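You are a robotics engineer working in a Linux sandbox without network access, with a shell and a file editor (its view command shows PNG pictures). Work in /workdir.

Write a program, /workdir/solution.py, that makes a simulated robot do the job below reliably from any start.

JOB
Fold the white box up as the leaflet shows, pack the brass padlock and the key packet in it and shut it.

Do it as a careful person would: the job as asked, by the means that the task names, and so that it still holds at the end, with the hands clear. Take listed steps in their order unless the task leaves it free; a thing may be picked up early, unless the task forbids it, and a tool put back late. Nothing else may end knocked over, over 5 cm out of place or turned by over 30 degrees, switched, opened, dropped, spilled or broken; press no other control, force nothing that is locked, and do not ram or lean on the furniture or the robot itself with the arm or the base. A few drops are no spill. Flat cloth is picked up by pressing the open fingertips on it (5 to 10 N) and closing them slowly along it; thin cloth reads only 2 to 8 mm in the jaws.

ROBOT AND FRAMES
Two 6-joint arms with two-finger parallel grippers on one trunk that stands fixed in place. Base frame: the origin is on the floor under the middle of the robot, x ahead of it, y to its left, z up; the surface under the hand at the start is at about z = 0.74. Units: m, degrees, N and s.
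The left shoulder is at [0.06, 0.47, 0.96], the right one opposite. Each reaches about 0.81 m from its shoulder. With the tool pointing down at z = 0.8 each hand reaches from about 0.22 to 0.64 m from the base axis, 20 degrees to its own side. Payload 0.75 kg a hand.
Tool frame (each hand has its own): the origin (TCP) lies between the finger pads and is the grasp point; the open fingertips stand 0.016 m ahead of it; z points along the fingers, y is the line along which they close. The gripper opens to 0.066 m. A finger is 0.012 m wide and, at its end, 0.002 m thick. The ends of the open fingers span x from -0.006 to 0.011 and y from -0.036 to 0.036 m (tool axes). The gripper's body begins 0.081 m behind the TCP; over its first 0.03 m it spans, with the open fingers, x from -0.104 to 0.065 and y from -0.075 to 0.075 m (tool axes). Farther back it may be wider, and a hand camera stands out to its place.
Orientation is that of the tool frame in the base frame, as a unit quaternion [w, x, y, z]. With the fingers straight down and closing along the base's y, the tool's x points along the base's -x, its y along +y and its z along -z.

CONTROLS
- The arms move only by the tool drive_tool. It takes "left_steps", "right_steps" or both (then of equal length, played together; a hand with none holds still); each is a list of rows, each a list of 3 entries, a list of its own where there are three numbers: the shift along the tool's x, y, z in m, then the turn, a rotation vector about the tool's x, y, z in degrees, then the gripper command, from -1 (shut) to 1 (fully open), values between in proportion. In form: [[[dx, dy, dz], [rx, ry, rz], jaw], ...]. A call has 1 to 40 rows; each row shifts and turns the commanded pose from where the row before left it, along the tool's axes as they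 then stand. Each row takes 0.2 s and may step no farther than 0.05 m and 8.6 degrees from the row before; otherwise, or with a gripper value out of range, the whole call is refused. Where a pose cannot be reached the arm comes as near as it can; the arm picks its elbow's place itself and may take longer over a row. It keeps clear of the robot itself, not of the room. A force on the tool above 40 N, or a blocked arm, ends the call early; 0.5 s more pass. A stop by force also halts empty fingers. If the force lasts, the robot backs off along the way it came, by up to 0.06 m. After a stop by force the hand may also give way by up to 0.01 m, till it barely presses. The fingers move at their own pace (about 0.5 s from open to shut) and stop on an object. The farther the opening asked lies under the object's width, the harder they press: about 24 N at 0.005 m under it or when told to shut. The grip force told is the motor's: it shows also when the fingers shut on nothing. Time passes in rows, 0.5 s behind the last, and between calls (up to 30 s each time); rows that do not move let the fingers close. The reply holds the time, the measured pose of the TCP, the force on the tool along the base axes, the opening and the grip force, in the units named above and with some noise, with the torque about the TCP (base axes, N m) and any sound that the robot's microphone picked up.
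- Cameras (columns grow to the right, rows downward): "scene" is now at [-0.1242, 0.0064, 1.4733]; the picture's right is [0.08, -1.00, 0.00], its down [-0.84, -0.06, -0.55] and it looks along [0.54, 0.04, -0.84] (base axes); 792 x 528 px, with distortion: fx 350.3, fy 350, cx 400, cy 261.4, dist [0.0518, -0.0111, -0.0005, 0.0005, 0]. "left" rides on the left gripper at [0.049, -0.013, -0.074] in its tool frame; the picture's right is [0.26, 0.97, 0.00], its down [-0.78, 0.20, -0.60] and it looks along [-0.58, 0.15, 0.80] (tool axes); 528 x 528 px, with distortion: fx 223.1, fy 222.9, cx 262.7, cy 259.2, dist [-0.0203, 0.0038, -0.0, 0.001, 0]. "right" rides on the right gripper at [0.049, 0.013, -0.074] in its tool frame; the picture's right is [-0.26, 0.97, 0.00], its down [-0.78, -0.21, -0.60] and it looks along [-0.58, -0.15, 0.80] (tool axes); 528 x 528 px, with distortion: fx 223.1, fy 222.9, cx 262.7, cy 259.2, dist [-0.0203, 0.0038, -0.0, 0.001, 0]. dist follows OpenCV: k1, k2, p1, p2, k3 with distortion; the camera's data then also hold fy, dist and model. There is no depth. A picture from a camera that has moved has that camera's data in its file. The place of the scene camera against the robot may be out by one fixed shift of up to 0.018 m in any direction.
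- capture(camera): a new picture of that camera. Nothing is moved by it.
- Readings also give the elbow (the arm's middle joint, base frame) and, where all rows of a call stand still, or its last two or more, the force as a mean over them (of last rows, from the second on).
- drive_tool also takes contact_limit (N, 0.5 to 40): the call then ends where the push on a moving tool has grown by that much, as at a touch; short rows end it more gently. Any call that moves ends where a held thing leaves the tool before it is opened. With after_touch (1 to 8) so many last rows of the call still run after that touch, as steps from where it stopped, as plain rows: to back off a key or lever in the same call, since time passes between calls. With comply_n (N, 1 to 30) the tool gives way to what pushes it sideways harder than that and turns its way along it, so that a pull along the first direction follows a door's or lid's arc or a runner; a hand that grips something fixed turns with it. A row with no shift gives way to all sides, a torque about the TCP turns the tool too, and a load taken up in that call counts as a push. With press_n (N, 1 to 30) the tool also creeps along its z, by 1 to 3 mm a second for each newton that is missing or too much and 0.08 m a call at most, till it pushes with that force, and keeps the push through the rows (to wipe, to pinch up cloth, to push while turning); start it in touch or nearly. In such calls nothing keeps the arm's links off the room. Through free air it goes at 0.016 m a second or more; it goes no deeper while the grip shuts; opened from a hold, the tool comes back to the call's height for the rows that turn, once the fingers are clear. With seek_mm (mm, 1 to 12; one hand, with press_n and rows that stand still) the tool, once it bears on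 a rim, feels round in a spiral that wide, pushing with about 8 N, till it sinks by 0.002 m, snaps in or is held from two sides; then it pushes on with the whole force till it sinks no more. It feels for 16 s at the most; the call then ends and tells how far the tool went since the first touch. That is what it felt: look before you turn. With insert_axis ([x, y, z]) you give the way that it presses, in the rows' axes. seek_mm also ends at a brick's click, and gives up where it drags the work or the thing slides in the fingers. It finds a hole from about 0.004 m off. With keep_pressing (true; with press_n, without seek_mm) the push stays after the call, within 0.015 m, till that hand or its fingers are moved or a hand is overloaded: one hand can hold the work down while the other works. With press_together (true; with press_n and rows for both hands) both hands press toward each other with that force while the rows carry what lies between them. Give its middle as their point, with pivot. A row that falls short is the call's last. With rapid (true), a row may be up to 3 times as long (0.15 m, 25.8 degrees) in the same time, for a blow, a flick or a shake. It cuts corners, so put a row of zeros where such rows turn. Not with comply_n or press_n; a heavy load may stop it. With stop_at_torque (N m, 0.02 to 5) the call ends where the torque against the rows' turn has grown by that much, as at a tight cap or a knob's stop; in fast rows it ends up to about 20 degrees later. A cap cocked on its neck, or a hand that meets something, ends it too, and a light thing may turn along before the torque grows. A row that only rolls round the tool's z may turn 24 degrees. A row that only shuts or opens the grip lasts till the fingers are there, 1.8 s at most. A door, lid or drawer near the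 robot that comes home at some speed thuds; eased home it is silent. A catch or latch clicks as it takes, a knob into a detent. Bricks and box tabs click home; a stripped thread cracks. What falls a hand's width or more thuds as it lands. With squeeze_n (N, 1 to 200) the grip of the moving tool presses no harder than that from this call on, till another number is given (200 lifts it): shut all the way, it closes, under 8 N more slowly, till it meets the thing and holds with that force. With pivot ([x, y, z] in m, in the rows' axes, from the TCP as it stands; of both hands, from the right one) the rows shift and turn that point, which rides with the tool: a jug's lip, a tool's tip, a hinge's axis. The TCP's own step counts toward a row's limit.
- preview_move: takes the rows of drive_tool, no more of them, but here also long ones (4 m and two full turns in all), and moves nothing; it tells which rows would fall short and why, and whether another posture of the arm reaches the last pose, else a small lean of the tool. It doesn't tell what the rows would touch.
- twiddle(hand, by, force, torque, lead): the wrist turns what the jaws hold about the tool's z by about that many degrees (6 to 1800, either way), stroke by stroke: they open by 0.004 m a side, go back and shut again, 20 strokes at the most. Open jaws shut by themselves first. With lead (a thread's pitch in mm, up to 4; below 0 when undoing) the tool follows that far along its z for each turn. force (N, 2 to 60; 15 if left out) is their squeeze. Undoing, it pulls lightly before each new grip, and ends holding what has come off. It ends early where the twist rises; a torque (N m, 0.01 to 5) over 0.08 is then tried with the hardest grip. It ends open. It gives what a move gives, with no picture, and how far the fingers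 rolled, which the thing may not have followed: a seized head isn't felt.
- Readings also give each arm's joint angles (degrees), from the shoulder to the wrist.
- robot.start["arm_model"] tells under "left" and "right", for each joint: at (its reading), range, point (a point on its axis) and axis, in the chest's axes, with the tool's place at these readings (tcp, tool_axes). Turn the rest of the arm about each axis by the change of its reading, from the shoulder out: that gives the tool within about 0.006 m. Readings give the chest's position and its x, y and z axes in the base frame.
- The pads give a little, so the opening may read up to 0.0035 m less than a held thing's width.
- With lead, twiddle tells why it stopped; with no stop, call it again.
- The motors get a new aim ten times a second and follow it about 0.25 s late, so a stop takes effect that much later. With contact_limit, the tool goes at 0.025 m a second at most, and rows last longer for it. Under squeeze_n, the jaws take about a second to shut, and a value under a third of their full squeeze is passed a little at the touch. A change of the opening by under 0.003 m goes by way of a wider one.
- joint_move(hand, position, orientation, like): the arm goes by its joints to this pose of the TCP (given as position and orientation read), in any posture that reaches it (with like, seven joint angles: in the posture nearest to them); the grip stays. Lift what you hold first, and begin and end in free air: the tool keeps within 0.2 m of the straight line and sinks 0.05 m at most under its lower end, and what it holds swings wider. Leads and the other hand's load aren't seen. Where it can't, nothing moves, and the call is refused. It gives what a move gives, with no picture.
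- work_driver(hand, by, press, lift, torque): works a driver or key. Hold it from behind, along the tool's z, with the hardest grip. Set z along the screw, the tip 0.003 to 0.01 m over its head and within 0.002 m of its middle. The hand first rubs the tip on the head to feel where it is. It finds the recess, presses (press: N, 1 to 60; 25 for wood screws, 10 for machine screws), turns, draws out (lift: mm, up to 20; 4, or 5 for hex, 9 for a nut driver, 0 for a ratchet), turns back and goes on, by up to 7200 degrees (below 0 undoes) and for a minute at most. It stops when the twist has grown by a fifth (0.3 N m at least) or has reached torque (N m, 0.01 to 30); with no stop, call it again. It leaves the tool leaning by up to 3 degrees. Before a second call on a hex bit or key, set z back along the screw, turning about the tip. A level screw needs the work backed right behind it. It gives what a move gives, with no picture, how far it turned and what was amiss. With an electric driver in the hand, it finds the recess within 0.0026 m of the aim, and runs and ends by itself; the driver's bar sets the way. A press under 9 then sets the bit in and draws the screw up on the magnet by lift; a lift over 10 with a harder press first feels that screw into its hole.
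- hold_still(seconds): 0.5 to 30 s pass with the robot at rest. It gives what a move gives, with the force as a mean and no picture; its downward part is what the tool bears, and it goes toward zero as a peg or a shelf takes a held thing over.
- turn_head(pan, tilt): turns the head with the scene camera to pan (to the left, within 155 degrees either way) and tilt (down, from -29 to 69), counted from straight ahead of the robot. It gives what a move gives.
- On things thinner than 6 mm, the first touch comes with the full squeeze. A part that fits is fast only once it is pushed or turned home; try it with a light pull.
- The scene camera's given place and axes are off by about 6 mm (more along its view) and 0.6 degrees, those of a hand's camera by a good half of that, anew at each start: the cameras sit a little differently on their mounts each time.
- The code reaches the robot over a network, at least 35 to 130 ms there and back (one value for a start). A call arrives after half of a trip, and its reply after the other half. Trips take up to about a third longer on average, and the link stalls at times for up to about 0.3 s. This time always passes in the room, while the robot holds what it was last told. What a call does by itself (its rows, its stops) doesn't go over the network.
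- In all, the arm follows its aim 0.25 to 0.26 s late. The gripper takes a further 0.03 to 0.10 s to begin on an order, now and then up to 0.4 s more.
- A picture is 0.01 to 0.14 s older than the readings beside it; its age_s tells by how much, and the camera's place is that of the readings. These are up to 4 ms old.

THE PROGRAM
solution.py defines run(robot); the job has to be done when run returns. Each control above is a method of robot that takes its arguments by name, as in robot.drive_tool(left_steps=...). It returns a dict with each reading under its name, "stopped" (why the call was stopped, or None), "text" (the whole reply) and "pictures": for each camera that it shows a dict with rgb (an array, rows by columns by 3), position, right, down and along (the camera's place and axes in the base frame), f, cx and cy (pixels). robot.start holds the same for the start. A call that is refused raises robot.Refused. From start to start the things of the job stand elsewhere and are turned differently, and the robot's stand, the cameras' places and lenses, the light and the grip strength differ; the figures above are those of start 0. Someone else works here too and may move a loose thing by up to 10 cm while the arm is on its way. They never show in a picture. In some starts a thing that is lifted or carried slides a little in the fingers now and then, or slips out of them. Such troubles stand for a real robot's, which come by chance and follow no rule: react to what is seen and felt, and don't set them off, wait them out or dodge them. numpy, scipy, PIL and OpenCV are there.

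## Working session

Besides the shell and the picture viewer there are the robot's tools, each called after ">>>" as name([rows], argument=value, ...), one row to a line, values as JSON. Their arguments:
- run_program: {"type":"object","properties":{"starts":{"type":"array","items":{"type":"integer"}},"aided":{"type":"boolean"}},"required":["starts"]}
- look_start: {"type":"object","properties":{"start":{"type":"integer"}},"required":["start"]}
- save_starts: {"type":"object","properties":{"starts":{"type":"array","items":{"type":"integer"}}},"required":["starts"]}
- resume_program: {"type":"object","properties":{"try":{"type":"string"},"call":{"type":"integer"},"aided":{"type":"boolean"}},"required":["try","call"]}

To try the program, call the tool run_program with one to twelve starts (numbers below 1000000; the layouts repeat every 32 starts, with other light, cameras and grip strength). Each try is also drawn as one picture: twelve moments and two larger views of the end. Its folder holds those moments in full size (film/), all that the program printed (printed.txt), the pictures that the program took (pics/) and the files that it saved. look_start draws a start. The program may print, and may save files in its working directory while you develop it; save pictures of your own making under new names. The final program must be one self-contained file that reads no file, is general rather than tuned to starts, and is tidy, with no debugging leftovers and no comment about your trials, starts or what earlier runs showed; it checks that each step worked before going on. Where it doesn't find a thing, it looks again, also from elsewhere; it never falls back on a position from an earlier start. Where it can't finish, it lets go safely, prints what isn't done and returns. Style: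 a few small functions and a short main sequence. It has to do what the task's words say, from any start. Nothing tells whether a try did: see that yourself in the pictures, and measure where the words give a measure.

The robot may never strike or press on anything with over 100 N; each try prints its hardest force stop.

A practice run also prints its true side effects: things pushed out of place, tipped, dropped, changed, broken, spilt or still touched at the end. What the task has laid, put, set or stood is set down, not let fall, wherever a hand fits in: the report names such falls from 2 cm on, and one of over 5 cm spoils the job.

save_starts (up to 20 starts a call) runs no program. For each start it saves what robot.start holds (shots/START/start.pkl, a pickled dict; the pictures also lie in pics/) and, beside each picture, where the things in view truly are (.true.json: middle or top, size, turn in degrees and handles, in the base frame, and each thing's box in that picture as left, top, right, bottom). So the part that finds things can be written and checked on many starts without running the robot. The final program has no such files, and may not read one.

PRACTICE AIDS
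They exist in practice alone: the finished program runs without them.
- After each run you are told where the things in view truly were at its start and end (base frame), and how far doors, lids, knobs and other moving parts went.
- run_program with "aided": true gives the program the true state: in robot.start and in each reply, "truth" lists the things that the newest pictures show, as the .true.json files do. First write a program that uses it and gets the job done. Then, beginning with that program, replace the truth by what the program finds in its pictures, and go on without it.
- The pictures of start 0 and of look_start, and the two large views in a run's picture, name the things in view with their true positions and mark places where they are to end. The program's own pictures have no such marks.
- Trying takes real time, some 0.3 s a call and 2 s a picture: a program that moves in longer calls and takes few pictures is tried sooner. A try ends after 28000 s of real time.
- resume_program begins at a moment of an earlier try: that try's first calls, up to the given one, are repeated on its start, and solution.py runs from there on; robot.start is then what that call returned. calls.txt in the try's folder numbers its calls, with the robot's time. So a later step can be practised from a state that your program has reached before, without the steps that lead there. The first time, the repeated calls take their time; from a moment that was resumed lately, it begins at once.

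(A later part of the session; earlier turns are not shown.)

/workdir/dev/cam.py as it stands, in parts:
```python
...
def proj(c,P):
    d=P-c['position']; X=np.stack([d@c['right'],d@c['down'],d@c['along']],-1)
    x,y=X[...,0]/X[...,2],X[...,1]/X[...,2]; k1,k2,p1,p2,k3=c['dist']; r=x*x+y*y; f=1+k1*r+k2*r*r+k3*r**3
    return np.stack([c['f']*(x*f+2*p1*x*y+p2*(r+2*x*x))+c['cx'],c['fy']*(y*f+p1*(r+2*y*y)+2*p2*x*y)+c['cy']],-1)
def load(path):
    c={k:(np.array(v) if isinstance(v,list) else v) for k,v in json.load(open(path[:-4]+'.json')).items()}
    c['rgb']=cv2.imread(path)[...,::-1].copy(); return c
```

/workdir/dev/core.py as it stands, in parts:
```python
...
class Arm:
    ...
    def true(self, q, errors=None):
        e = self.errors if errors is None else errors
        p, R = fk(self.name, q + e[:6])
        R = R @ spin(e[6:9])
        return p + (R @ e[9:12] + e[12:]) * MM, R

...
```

View /workdir/tmp/a.png

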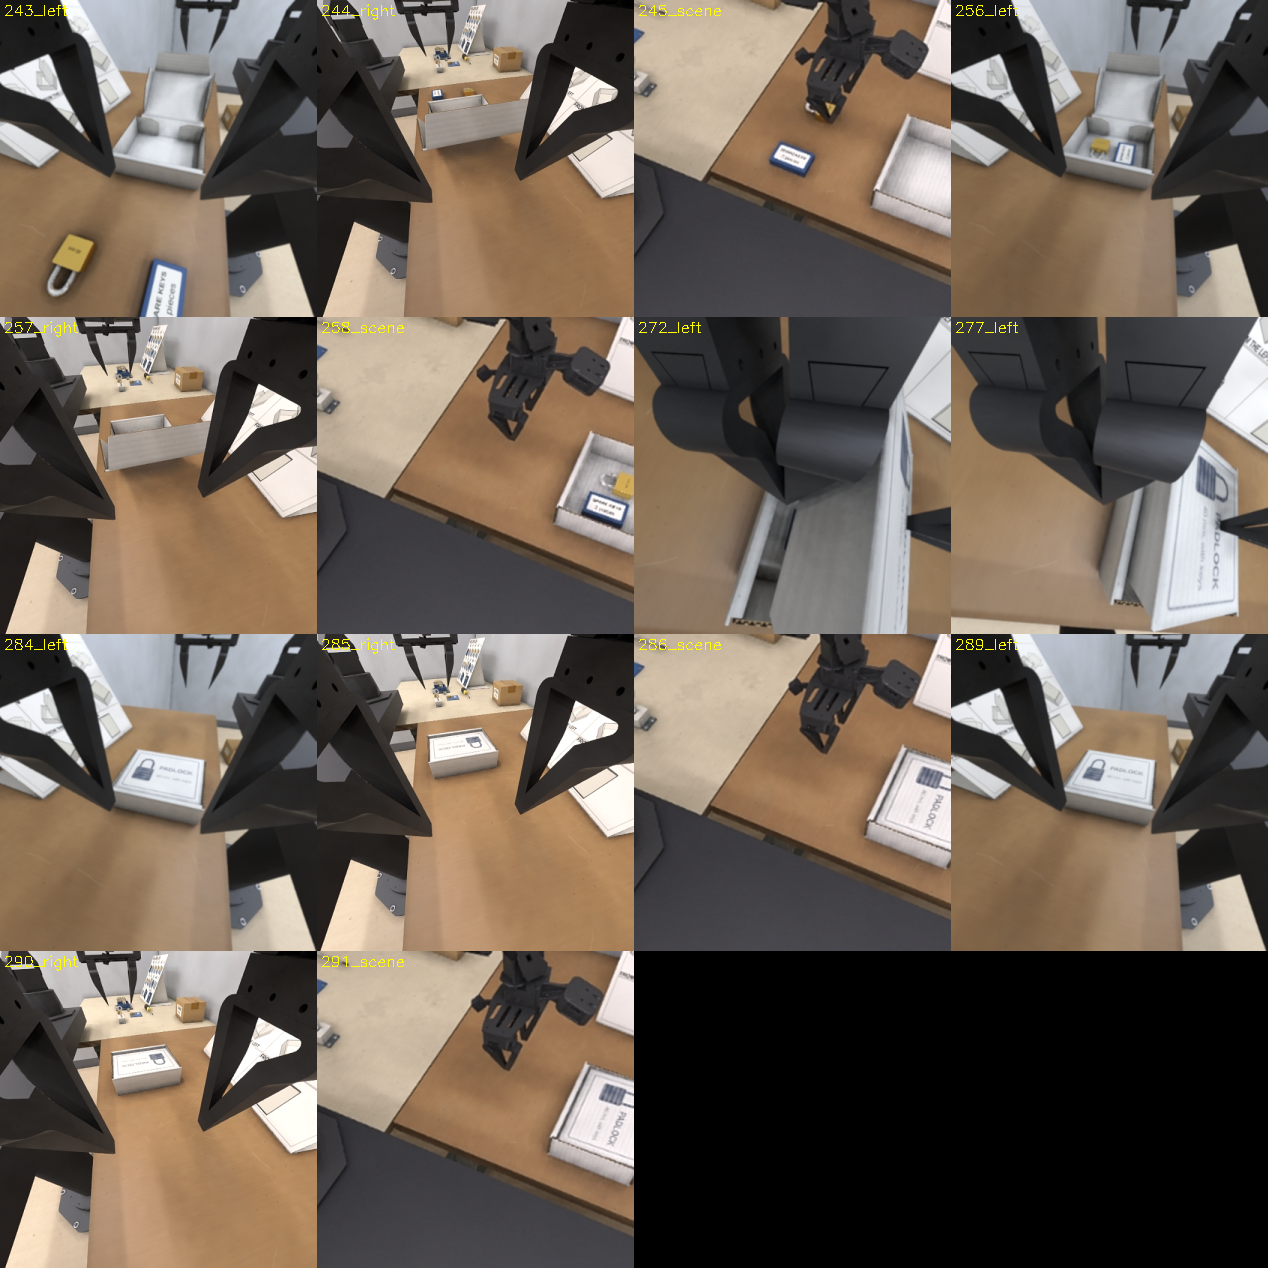

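```bash
cd /workdir; cat dev/vis0.py dev/cam.py; echo ----; cat tmp/cal.py; echo ----; cat tmp/cal3.py; echo ---; cat dev/calib.py; ls tmp | head -80 | tr '\n' ' '; ls runs | tr '\n' ' '
```

```text
from scipy.optimize import least_squares
from scipy.ndimage import map_coordinates, gaussian_filter
def lens(c, V):
    x, y = V[..., 0] / V[..., 2], V[..., 1] / V[..., 2]; k1, k2, p1, p2, k3 = c['dist']; r = x * x + y * y; f = 1 + k1 * r + k2 * r * r + k3 * r ** 3
    return np.stack([c['f'] * (x * f + 2 * p1 * x * y + p2 * (r + 2 * x * x)) + c['cx'], c['fy'] * (y * f + p1 * (r + 2 * y * y) + 2 * p2 * x * y) + c['cy']], -1)
def at(im, q): return map_coordinates(im, [q[..., 1], q[..., 0]], order=1, mode='nearest')
def rv2R(v): return Rot.from_rotvec(v).as_matrix()
MOUNT = {n: (np.array([0.0485, s * 0.013, -0.074]), np.array([[-s * 0.2562, 0.9666, 0], [-0.7759, -s * 0.2055, -0.5964], [-0.5763, -s * 0.153, 0.8027]]).T) for n, s in (('left', -1), ('right', 1))}
def finger_edges(gap):
    P, T = [], []
    for s in (1, -1):
        A, B = np.array([-1.2, gap * 500, 16.1]), np.array([8.9, gap * 500 + 0.2, 16.5])
        for a, b, n in ((A + 25 * np.array([-.352, .093, -1]), A, 12), (A, B, 8), (B, B + 20 * np.array([.215, .379, -1]), 12)):
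            t = np.linspace(.15, .85, n)[:, None]; P.append((a + (b - a) * t) * [1, s, 1]); T.append(np.tile((b - a) * [s, 1, s], (n, 1)))
    return np.vstack(P) / 1000, np.vstack(T) / 1e6
def find_mount(name, pics, gap):
    p0, Rc = MOUNT[name]; P, T = finger_edges(gap); x = np.zeros(3); c = pics[0]
    lin = gaussian_filter(np.mean([c['rgb'].astype(float).mean(2) for c in pics], 0), 0.7)
    for rg in (22, 16, 12, 8, 5, 3, 3):
        uv = lens(c, (P - p0 - x) @ Rc); t = lens(c, (P + T - p0 - x) @ Rc) - uv; n = np.c_[-t[:, 1], t[:, 0]]; n /= np.linalg.norm(n, axis=1)[:, None]
        if at(lin, uv + 22 * n).mean() < at(lin, uv - 22 * n).mean(): n = -n
        s = np.arange(-rg, rg + .1, 0.25); q = uv[:, None] + s[None, :, None] * n[:, None]
        gr = (at(lin, q + 0.5 * n[:, None]) - at(lin, q - 0.5 * n[:, None])); e = q[np.arange(len(q)), gr.argmax(1)]; ok = gr.max(1) > 6
        r = least_squares(lambda x: np.r_[((lens(c, (P - p0 - x) @ Rc) - e) * n).sum(1) * ok, x / 0.01], x, loss='cauchy', f_scale=max(.5, rg / 5)); x = r.x
    return p0 + x, np.median(abs(r.fun))
OUTLINE = [[(0, -182.6), (28, -182.6)], [(32, -185.7), (63, -185.7)], [(67, -182.6), (82.5, -182.6)], [(82.5, -182.6), (84.6, -131.5)],
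 [(89.5, -127.8), (128, -127.8), (137.6, -107.5), (137.6, -70)], [(139.5, -68), (139.5, 68)], [(137.6, 70), (137.6, 107.5), (128, 127.8), (89.5, 127.8)],
 [(90, 132.5), (99, 138), (108, 148), (117, 161.5), (126.6, 180), (126.6, 232.7), (84, 249.6)], [(77, 259), (65.5, 301.6), (0, 301.6)], [(65, -67), (31, -67)], [(31, -63), (65, -63)]]
def outline(step=4):
    P, N = [], []
    for ch in OUTLINE:
        for a, b in zip(ch, ch[1:]):
            a, b = np.array(a, float), np.array(b, float); L = np.linalg.norm(b - a); d = (b - a) / L; n = np.array([d[1], -d[0]])
            if a[1] in (-67, -63): n = -n if False else n
            for t in np.linspace(2, L - 2, max(2, int(L / step))):
                for s in (1, -1): P.append(np.r_[(a + d * t) * [s, 1], 3]); N.append(np.r_[n * [s, 1], 0])
    return np.array(P) / 1000, np.array(N)
def flat_edges(c, pos, Rc, W, NW, rg):
    if 'lin' not in c:
        c['lin'] = gaussian_filter(c['rgb'][..., 2].astype(float), 0.7); mx = c['rgb'].max(2)
        c['dark'] = cv2.dilate(cv2.morphologyEx((mx < 0.38 * np.percentile(mx, 90)).astype(np.uint8), cv2.MORPH_OPEN, np.ones((7, 7))), np.ones((9, 9))).astype(float)
    pr = lambda P: lens(c, (P - pos) @ Rc)
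    uv = pr(W); t = pr(W + np.cross(NW, Z) * 1e-4) - uv; n = np.c_[t[:, 1], -t[:, 0]]; n *= np.sign(((pr(W + NW * 1e-4) - uv) * n).sum(1))[:, None]; n /= np.linalg.norm(n, axis=1)[:, None] + 1e-12
    s = np.arange(-rg, rg + .1, 0.25); q = uv[:, None] + s[None, :, None] * n[:, None]
    gr = at(c['lin'], q - 0.5 * n[:, None]) - at(c['lin'], q + 0.5 * n[:, None]); k = gr.argmax(1); e = q[np.arange(len(q)), k]
    V = (W - pos) @ Rc
    ok = (gr.max(1) > 10) & (at(c['dark'], e) == 0) & (uv > 4).all(1) & (uv[:, 0] < c['rgb'].shape[1] - 5) & (uv[:, 1] < c['rgb'].shape[0] - 5) & (V[:, 2] > 0.03) & (np.hypot(V[:, 0], V[:, 1]) < 1.7 * V[:, 2]) & (k > 0) & (k < len(s) - 1)
    return ok, e, n
import pickle, numpy as np, cv2, json
def proj(c,P):
    d=P-c['position']; X=np.stack([d@c['right'],d@c['down'],d@c['along']],-1)
    x,y=X[...,0]/X[...,2],X[...,1]/X[...,2]; k1,k2,p1,p2,k3=c['dist']; r=x*x+y*y; f=1+k1*r+k2*r*r+k3*r**3
    return np.stack([c['f']*(x*f+2*p1*x*y+p2*(r+2*x*x))+c['cx'],c['fy']*(y*f+p1*(r+2*y*y)+2*p2*x*y)+c['cy']],-1)
def load(path):
    c={k:(np.array(v) if isinstance(v,list) else v) for k,v in json.load(open(path[:-4]+'.json')).items()}
    c['rgb']=cv2.imread(path)[...,::-1].copy(); return c
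----
for f in ('lib0','kin','vis0'): exec(open(f'dev/{f}.py').read())
import sys; sys.path.insert(0,'tmp'); from fit import boxpose
P,N=outline(); out={}
for s in (1,23,27):
    log=pickle.load(open(f'runs/013_start{s}/log.pkl','rb')); o,Rb=boxpose(log[0]['truth']); o[2]=0.74
    W=o+P@Rb.T; NW=N@Rb.T
    for name in ('right','left'):
        es=[e for e in log if e['cam']==name]
        m,q=find_mount(name,[e['pic'] for e in es],0.066); print(s,name,((m-MOUNT[name][0])*1000).round(1),round(q,2),[((find_mount(name,[e['pic']],0.066)[0]-m)*1000).round(1).tolist() for e in es[:3]])
        rows=[]
        for e in es:
            c=e['pic']; pos=c['position'].copy(); Rc=np.array([c['right'],c['down'],c['along']]).T
            Rt=Rc@MOUNT[name][1].T; pt=pos-Rt@MOUNT[name][0]   # tool as the camera data tell it
            st=e['state']; pm=np.array(st[name+'_position']); Rm=q2R(st[name+'_orientation'])
            pos=pt+Rt@m; x=np.zeros(6)
            for rg in (25,18,12,8,5,3,3):
                ok,ed,n=flat_edges(c,pos+x[:3],rv2R(x[3:])@Rc,W,NW,rg)
                r=least_squares(lambda x: np.r_[((lens(c,(W[ok]-pos-x[:3])@rv2R(x[3:])@Rc)-ed[ok])*n[ok]).sum(1),x[:3]/0.02,x[3:]/0.1],x,loss='cauchy',f_scale=max(.5,rg/5)); x=r.x
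            R2=rv2R(x[3:])@Rt; p2=pos+x[:3]-R2@m
            qm=np.delete(st[name+'_joint angles'],2)*(np.array([-1,1,1,-1,1,-1]) if name=='left' else 1)
            rows.append(dict(q=qm,p=p2,R=R2,pm=pm,Rm=Rm,pt=pt,Rt=Rt,lead=e['lead'],n=(abs(r.fun)<1).sum(),med=np.median(abs(r.fun)),cov=np.linalg.inv(r.jac.T@r.jac)))
        out[s,name]=rows
pickle.dump(out,open('tmp/cal.pkl','wb'))
for r in out[1,'right']:
    print(r['n'],round(r['med'],2),r['q'],(ik('right',r['p'],r['R'],r['q'])-r['q']).round(1),np.sign(r['lead']).astype(int),((r['p']-r['pm'])*1000).round(1),((r['pt']-r['pm'])*1000).round(1),((fk('right',r['q'])[0]-r['pm'])*1000).round(1))
----
for f in ('lib0','kin','vis0'): exec(open(f'dev/{f}.py').read())
out=pickle.load(open('tmp/cal.pkl','rb'))
def model(name,q,v):
    p,R=fk(name,q+v[:6]); R=R@rv2R(np.radians(v[6:9])); return p+R@v[9:12]/1000+v[12:15]/1000,R
CAL={}
for (s,name),rows in out.items():
    rows=[r for r in rows if r['n']>120 and r['med']>0.1]
    for r in rows: r['qq']=ik(name,r['pm'],r['Rm'],r['q'])
    def fun(v):
        o=[]
        for r in rows:
            p,R=model(name,r['qq'],v); o+=[(p-r['p'])*1000,Rot.from_matrix(R@r['R'].T).as_rotvec()*200]
        return np.r_[np.concatenate(o),v*0.1]
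    f=least_squares(fun,np.zeros(15),loss='soft_l1'); print(s,name,len(rows),f.x.round(1),np.sqrt((f.fun[:-15].reshape(-1,6)**2).mean(0)).round(2))
    key=tuple(pickle.load(open(f'shots/{s}/start.pkl','rb'))['head pan, tilt'])
    CAL[s,name]=f.x.round(3).tolist()
open('dev/calib.py','w').write('CAL='+repr(CAL)+'\n')
---
CAL={(1, 'right'): [-1.217, -0.36, 0.136, 4.171, -1.234, 0.696, 0.025, -0.503, 0.696, -0.078, 0.079, -0.396, -4.247, -3.9, -1.274], (1, 'left'): [0.708, 0.071, 0.209, -2.061, 2.185, -1.392, -0.196, 0.138, -1.392, -0.326, -0.122, 0.427, 7.474, 0.942, 1.815], (23, 'right'): [-0.786, -0.497, 0.307, 3.245, -2.949, 1.822, 0.086, -0.11, 1.822, -0.143, 0.14, 0.179, -8.451, -4.278, -0.625], (23, 'left'): [-0.69, -0.328, 0.475, 1.194, -2.766, -1.416, -0.134, -0.212, -1.416, -0.509, 0.158, 0.052, -5.945, 1.186, 1.095], (27, 'right'): [0.865, 0.045, -0.027, -2.334, -1.004, 0.362, 0.053, -0.096, 0.362, -0.071, 0.158, 0.283, -2.46, -0.013, -0.909], (27, 'left'): [0.584, -0.128, -0.213, -2.409, 2.965, 0.852, -0.372, -0.291, 0.853, -0.66, 0.117, 0.495, 9.49, 1.977, -0.25]}
a.png b.png cal.pkl cal.py cal2.py cal3.py data.pkl e.py feas.py fing.py fit.py geo.py kp.py kp2.py kp3.py lay.py log.pkl ov0.png ov1.png stiff.py t.py top.py top2.py top3.py 003_start3 004_start0 005_start22 006_start22 007_start22 008_start1 009_start1 010_start7 011_start7 012_start7 013_start1 013_start23 013_start27 014_start23 015_start23 016_start23 017_start23 018_start23 019_start23 020_start1 021_start1 022_start1 023_start23 024_start23 025_start23 026_start23 027_start23 028_start23 029_start1 029_start27 030_start1 030_start27 031_start1 031_start27 032_start1 032_start27 033_start1 033_start23 033_start27 034_start1 034_start27 035_start1 035_start27 036_start1 037_start1 037_start23 037_start27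 038_start1 038_start23 038_start27 039_start1 039_start27 040_start1 040_start23 041_start1 042_start1 042_start23 043_start1 044_start1 044_start27 045_start1 045_start27 046_start1 046_start27 047_start1 047_start23 047_start27 048_start1 048_start23 048_start27 049_start1 049_start23 049_start27 050_start1 050_start23 050_start27 051_start23 052_start23 053_start23 054_start23 055_start23 056_start23 057_start23 058_start23 059_start23 060_start23 061_start23 062_start23 063_start23 064_start23 065_start23 066_start23 067_start23 068_start23 069_start23 070_start23 071_start23 
```

```bash
cd /workdir; tail -42 runs/013_start1/solution.py; python3 - <<'E'
import cv2,numpy as np
ims=[cv2.resize(cv2.imread(f'shots/{s}/pics/000_scene.png'),None,fx=0.5,fy=0.5,interpolation=cv2.INTER_AREA) for s in range(16)]
for s,im in enumerate(ims): cv2.putText(im,str(s),(3,15),0,0.6,(0,255,255),2)
cv2.imwrite('tmp/a.png',np.vstack([np.hstack(ims[i:i+4]) for i in range(0,16,4)]))
E
```

```text
    def way(s, way, step=0.02, quiet=False, **kw):
        rows = s.plan(way, step)
        for i in range(0, len(rows), 40):
            r = s.robot.drive_tool(**{s.name + '_steps': rows[i:i + 40]}, **kw)
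        s.read(r)
        extra = [l for l in r['text'].split('\n') if not l.startswith(('t:', 'left_', 'right_', 'chest', 'head pan', 'left joints', 'right joints'))]
        if not quiet or extra:
            print(s.name[0], (s.at() * 1000).round().astype(int), 'err', ((s.mat() - s.at()) * 1000).round(1), np.round(r[s.name + '_contact_force']).astype(int), tru(r), *extra)
        return r
    def go(s, p=None, R=None, gap=None, **kw): return s.way([(p, R, gap)], **kw)
    def by(s, d, **kw): return s.go(s.at() + d, **kw)
    def snap(s, cam=None):
        r = s.robot.capture(camera=cam or s.name)
        LOG.append(dict(cam=cam or s.name, pic=r['pictures'][cam or s.name], state={k: v for k, v in s.last.items() if k != 'pictures'}, truth=r.get('truth')))
        return r
def boxframe(r):
    T = {t['name']: t for t in r['truth']}; b = T['white box']
    Rb = rot(Z, b['yaw']); c = np.array([b['centre'][0], b['centre'][1], 0.74])
    return c, Rb
def run(robot):
    L, R = Arm(robot, 'left'), Arm(robot, 'right')
    c, Rb = boxframe(robot.start)
    rng = np.random.default_rng(1)
    L.go([0.33, 0.4, 0.98], lean(0, 0), 0.066, quiet=True)
    R.go([0.33, -0.4, 0.98], lean(0, 0), 0.066, quiet=True)
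    R.snap('scene')
    for A, s in ((R, 1), (L, -1)):
        n = 0
        while n < 22:
            az = s * rng.uniform(0, 120); tilt = rng.uniform(-5, 45); roll = rng.uniform(-90, 90)
            Rt = lean(az, tilt, roll)
            p = c + [rng.uniform(-0.07, 0.05), rng.uniform(-0.12, 0.12), 0] - Rt[:, 2] * rng.uniform(0.07, 0.16)
            if p[0] < 0.33: continue
            q = ik(A.name, p - Rt @ A.tip, Rt)
            if q is None or q[2] < 35 or q[4] < 20 or q[4] > 115 or abs(q[3]) > 100 or abs(q[5]) > 130: continue
            qs = [A.q + (q - A.q) * t for t in np.linspace(0, 1, 9)[1:]]
            A.way([(fk(A.name, u)[0] + fk(A.name, u)[1] @ A.tip, fk(A.name, u)[1]) for u in qs], quiet=True)
            A.go(quiet=True); A.snap(); LOG[-1]['lead'] = A.lead.copy(); n += 1
        q = ik(A.name, np.array([0.33, -0.4 * s, 0.98]), lean(0, 0))
        qs = [A.q + (q - A.q) * t for t in np.linspace(0, 1, 9)[1:]]
        A.way([(fk(A.name, u)[0] + fk(A.name, u)[1] @ A.tip, fk(A.name, u)[1]) for u in qs], quiet=True)
    dump()
```

View /workdir/tmp/a.png

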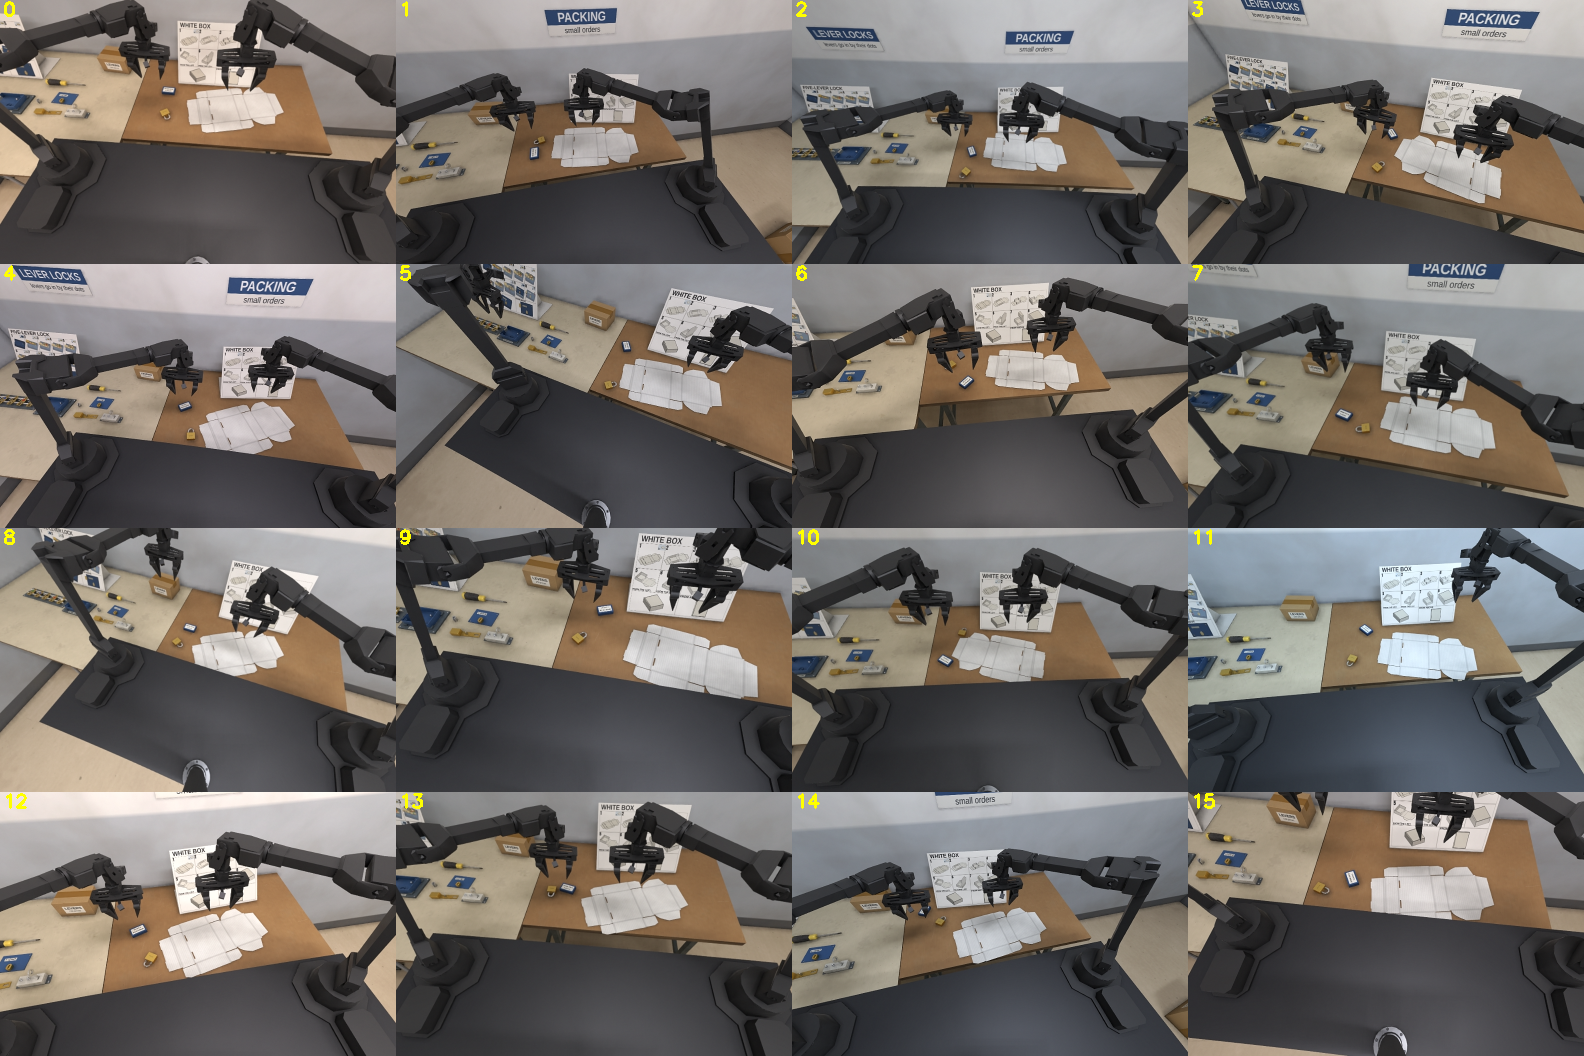

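```bash
cd /workdir; python3 - <<'E'
import pickle,cv2,numpy as np,glob
for r in sorted(glob.glob('runs/06*/data.pkl')): print(r,[d['tag'] for d in pickle.load(open(r,'rb'))])
d=pickle.load(open('runs/066_start23/data.pkl','rb'))[2]
ims=[cv2.rotate(d['pics'][c]['rgb'],cv2.ROTATE_180) for c in ('left','right')]+[cv2.resize(d['pics']['scene']['rgb'][130:394,400:664],(528,528),interpolation=cv2.INTER_CUBIC)]
cv2.imwrite('tmp/a.png',np.hstack(ims)[...,::-1])
print({k:v for k,v in d['pics']['left'].items() if k!='rgb'})
p,R=d['read']['left']; c=d['pics']['left']; print(R.T@(c['position']-p), (R.T@np.array([c['right'],c['down'],c['along']]).T).round(4))
E
```

```text
runs/061_start23/data.pkl ['front']
runs/062_start23/data.pkl ['front']
runs/063_start23/data.pkl ['front']
runs/064_start23/data.pkl ['front']
runs/065_start23/data.pkl ['slid']
runs/066_start23/data.pkl ['slid', 'rw', 'lw', 'flap', 'lid']
runs/069_start23/data.pkl ['lid', 'packed']
{'position': array([0.3711, 0.3078, 0.9791]), 'right': array([ 0.9737,  0.2174, -0.0668]), 'down': array([ 0.208 , -0.7328,  0.6478]), 'along': array([ 0.092 , -0.6447, -0.7589]), 'f': 223.1, 'cx': 262.7, 'cy': 259.2, 'fy': 222.9, 'dist': array([-0.0203,  0.0038, -0.    ,  0.001 ,  0.    ]), 'model': 'radial', 'age_s': 0.068}
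[ 0.04945312 -0.01274237 -0.07468381] [[ 0.2558 -0.7746 -0.5783]
 [ 0.9666  0.2058  0.1521]
 [ 0.0013 -0.598   0.8015]]
```

View /workdir/tmp/a.png

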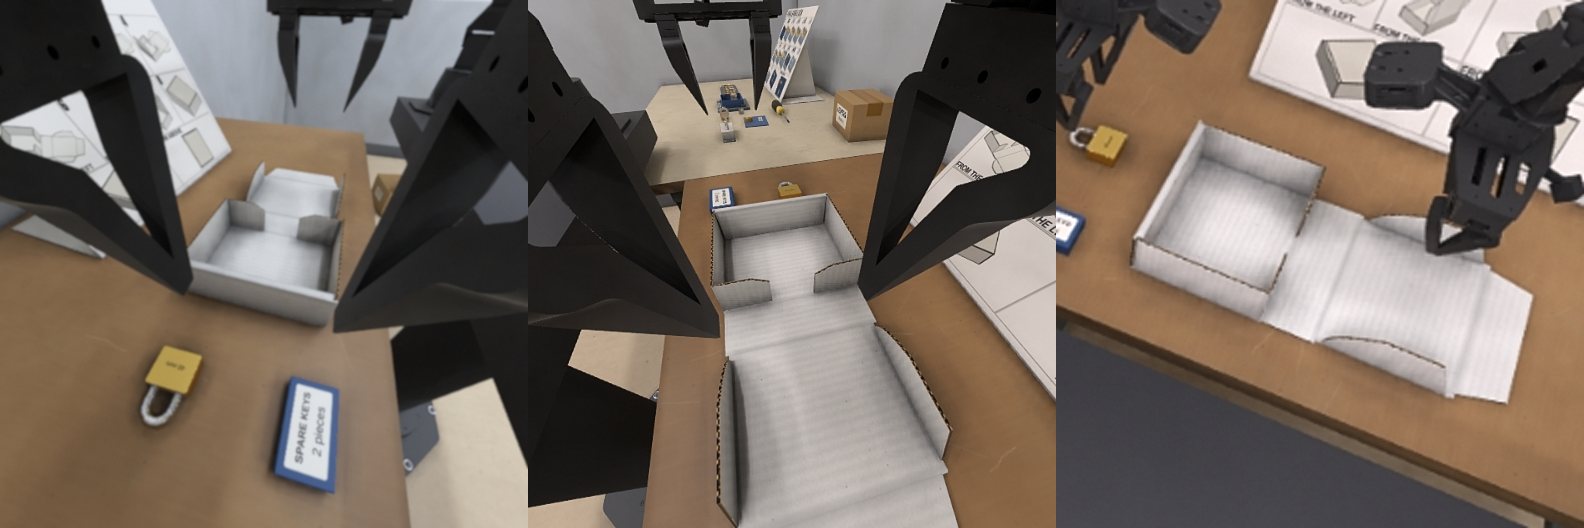

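```bash
cd /workdir; ls shots | tr '\n' ' '; cat > tmp/col.py <<'E'
import pickle,json,numpy as np,cv2,sys
sys.path.insert(0,'dev'); from cam import proj
from scipy.spatial.transform import Rotation as Rot
np.set_printoptions(suppress=True,linewidth=200,precision=2)
crops=[]
for s in range(0,32):
    st=pickle.load(open(f'shots/{s}/start.pkl','rb')); c=st['pictures']['scene']; T={t['name']:t for t in json.load(open(f'shots/{s}/pics/000_scene.true.json'))['things']}
    def col(p):
        u,v=proj(c,np.array(p)).round().astype(int); return np.median(c['rgb'][v-1:v+2,u-1:u+2].reshape(-1,3),0)+1
    b=T['white box']['centre']; pl=T.get('brass padlock'); kp=T.get('key packet')
    if not pl or not kp: continue
    Rp=Rot.from_euler('z',pl['yaw'],degrees=True); Rk=Rot.from_euler('z',kp['yaw'],degrees=True)
    w=col(b); tb=col([b[0]-0.02,b[1]-0.36,.74]); y=col(pl['centre']+Rp.apply([0,-.012,.008])); k=col(kp['centre']+Rk.apply([0.031,0,.008])); be=col([.4,.55,.74])
    f=lambda c:'%4.0f %5.2f %5.2f'%(c.max(),np.log(c[0]/c[1]),np.log(c[1]/c[2]))
    if s%2==0 or s==11: print(s,round(c['f']),'w',f(w),'| t',f(tb),'| y',f(y),'| k',f(k),'| b',f(be))
    for t,R in ((pl,Rp),(kp,Rk)):
        g=np.stack(np.meshgrid(np.arange(-50,50),np.arange(-50,50)),-1)/1000; P=t['centre']+R.apply(np.c_[g.reshape(-1,2),np.full(10000,.008)])
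        uv=proj(c,P).reshape(100,100,2).astype(np.float32); crops.append(cv2.remap(c['rgb'],uv,None,cv2.INTER_CUBIC))
print(pl,kp)
cv2.imwrite('tmp/a.png',np.vstack([np.hstack(crops[i:i+12]) for i in range(0,48,12)])[...,::-1])
E
python3 tmp/col.py
```

```text
0 1 10 11 12 13 14 15 16 17 18 19 2 20 21 22 23 24 25 26 27 28 29 3 30 31 4 5 6 7 8 9 0 350 w  218  0.07  0.06 | t  163  0.31  0.41 | y  161  0.15  0.16 | k  140  0.35  0.41 | b  209  0.12  0.19
2 299 w  198 -0.01 -0.02 | t  141  0.24  0.35 | y  114  0.27  0.83 | k   98  0.27  0.33 | b  153  0.00  0.03
4 317 w  219  0.04 -0.00 | t  134  0.29  0.33 | y  183  0.22  0.66 | k  175  0.01 -0.05 | b  178  0.10  0.13
6 350 w  192  0.03  0.04 | t  153  0.29  0.41 | y  116  0.40  0.80 | k   36 -0.11 -0.22 | b  191  0.09  0.17
8 304 w  223  0.02  0.02 | t  157  0.28  0.36 | y  183  0.20  0.68 | k   94  0.20  0.08 | b  196  0.08  0.15
10 332 w  193  0.01  0.02 | t  134  0.25  0.35 | y  132  0.19  0.68 | k  190  0.00 -0.03 | b  152  0.05  0.17
11 346 w  256 -0.09 -0.05 | t  157  0.13  0.28 | y  110  0.25  0.99 | k  220 -0.09 -0.05 | b  182 -0.08 -0.03
12 385 w  242  0.04  0.03 | t  178  0.28  0.38 | y  208  0.21  0.71 | k  221  0.05  0.06 | b  204  0.10  0.17
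14 334 w  200 -0.02 -0.03 | t  142  0.24  0.31 | y  110  0.07  0.06 | k   26  0.00  0.04 | b  153  0.04  0.12
16 312 w  224 -0.03  0.00 | t  145  0.21  0.32 | y  172  0.16  0.62 | k  234 -0.06 -0.05 | b  180  0.03  0.13
18 410 w  215  0.01  0.01 | t  159  0.26  0.35 | y  128  0.30  0.39 | k   65  0.17  0.10 | b  156  0.03  0.03
20 409 w  198  0.03 -0.02 | t  183  0.25  0.31 | y  169  0.20  0.64 | k  222  0.02 -0.01 | b  202  0.08  0.11
22 304 w  191  0.13  0.11 | t  119  0.38  0.46 | y   90  0.47  0.85 | k   35  0.08 -0.34 | b  144  0.22  0.28
24 400 w  192 -0.01 -0.04 | t  123  0.25  0.30 | y  146  0.18  0.61 | k   67  0.16  0.11 | b  148  0.05  0.10
26 380 w  181  0.04  0.00 | t  146  0.28  0.33 | y  171  0.21  0.62 | k   57  0.05 -0.31 | b  159  0.11  0.14
28 349 w  166  0.02  0.03 | t  134  0.28  0.38 | y  151  0.21  0.70 | k  176  0.00  0.03 | b  112  0.06  0.09
30 371 w  198  0.05  0.05 | t  140  0.29  0.41 | y  164  0.22  0.73 | k  201  0.04  0.01 | b  159  0.10  0.19
{'name': 'brass padlock', 'centre': [0.308, 0.218, 0.748], 'size': [0.04, 0.064, 0.017], 'yaw': -47.0, 'tilt': 0, 'foot_top_z': [0.74, 0.757], 'box': [323, 357, 346, 383]} {'name': 'key packet', 'centre': [0.538, 0.212, 0.748], 'size': [0.07, 0.044, 0.017], 'yaw': -152.0, 'tilt': 0, 'foot_top_z': [0.74, 0.757], 'box': [344, 284, 366, 308]}
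```

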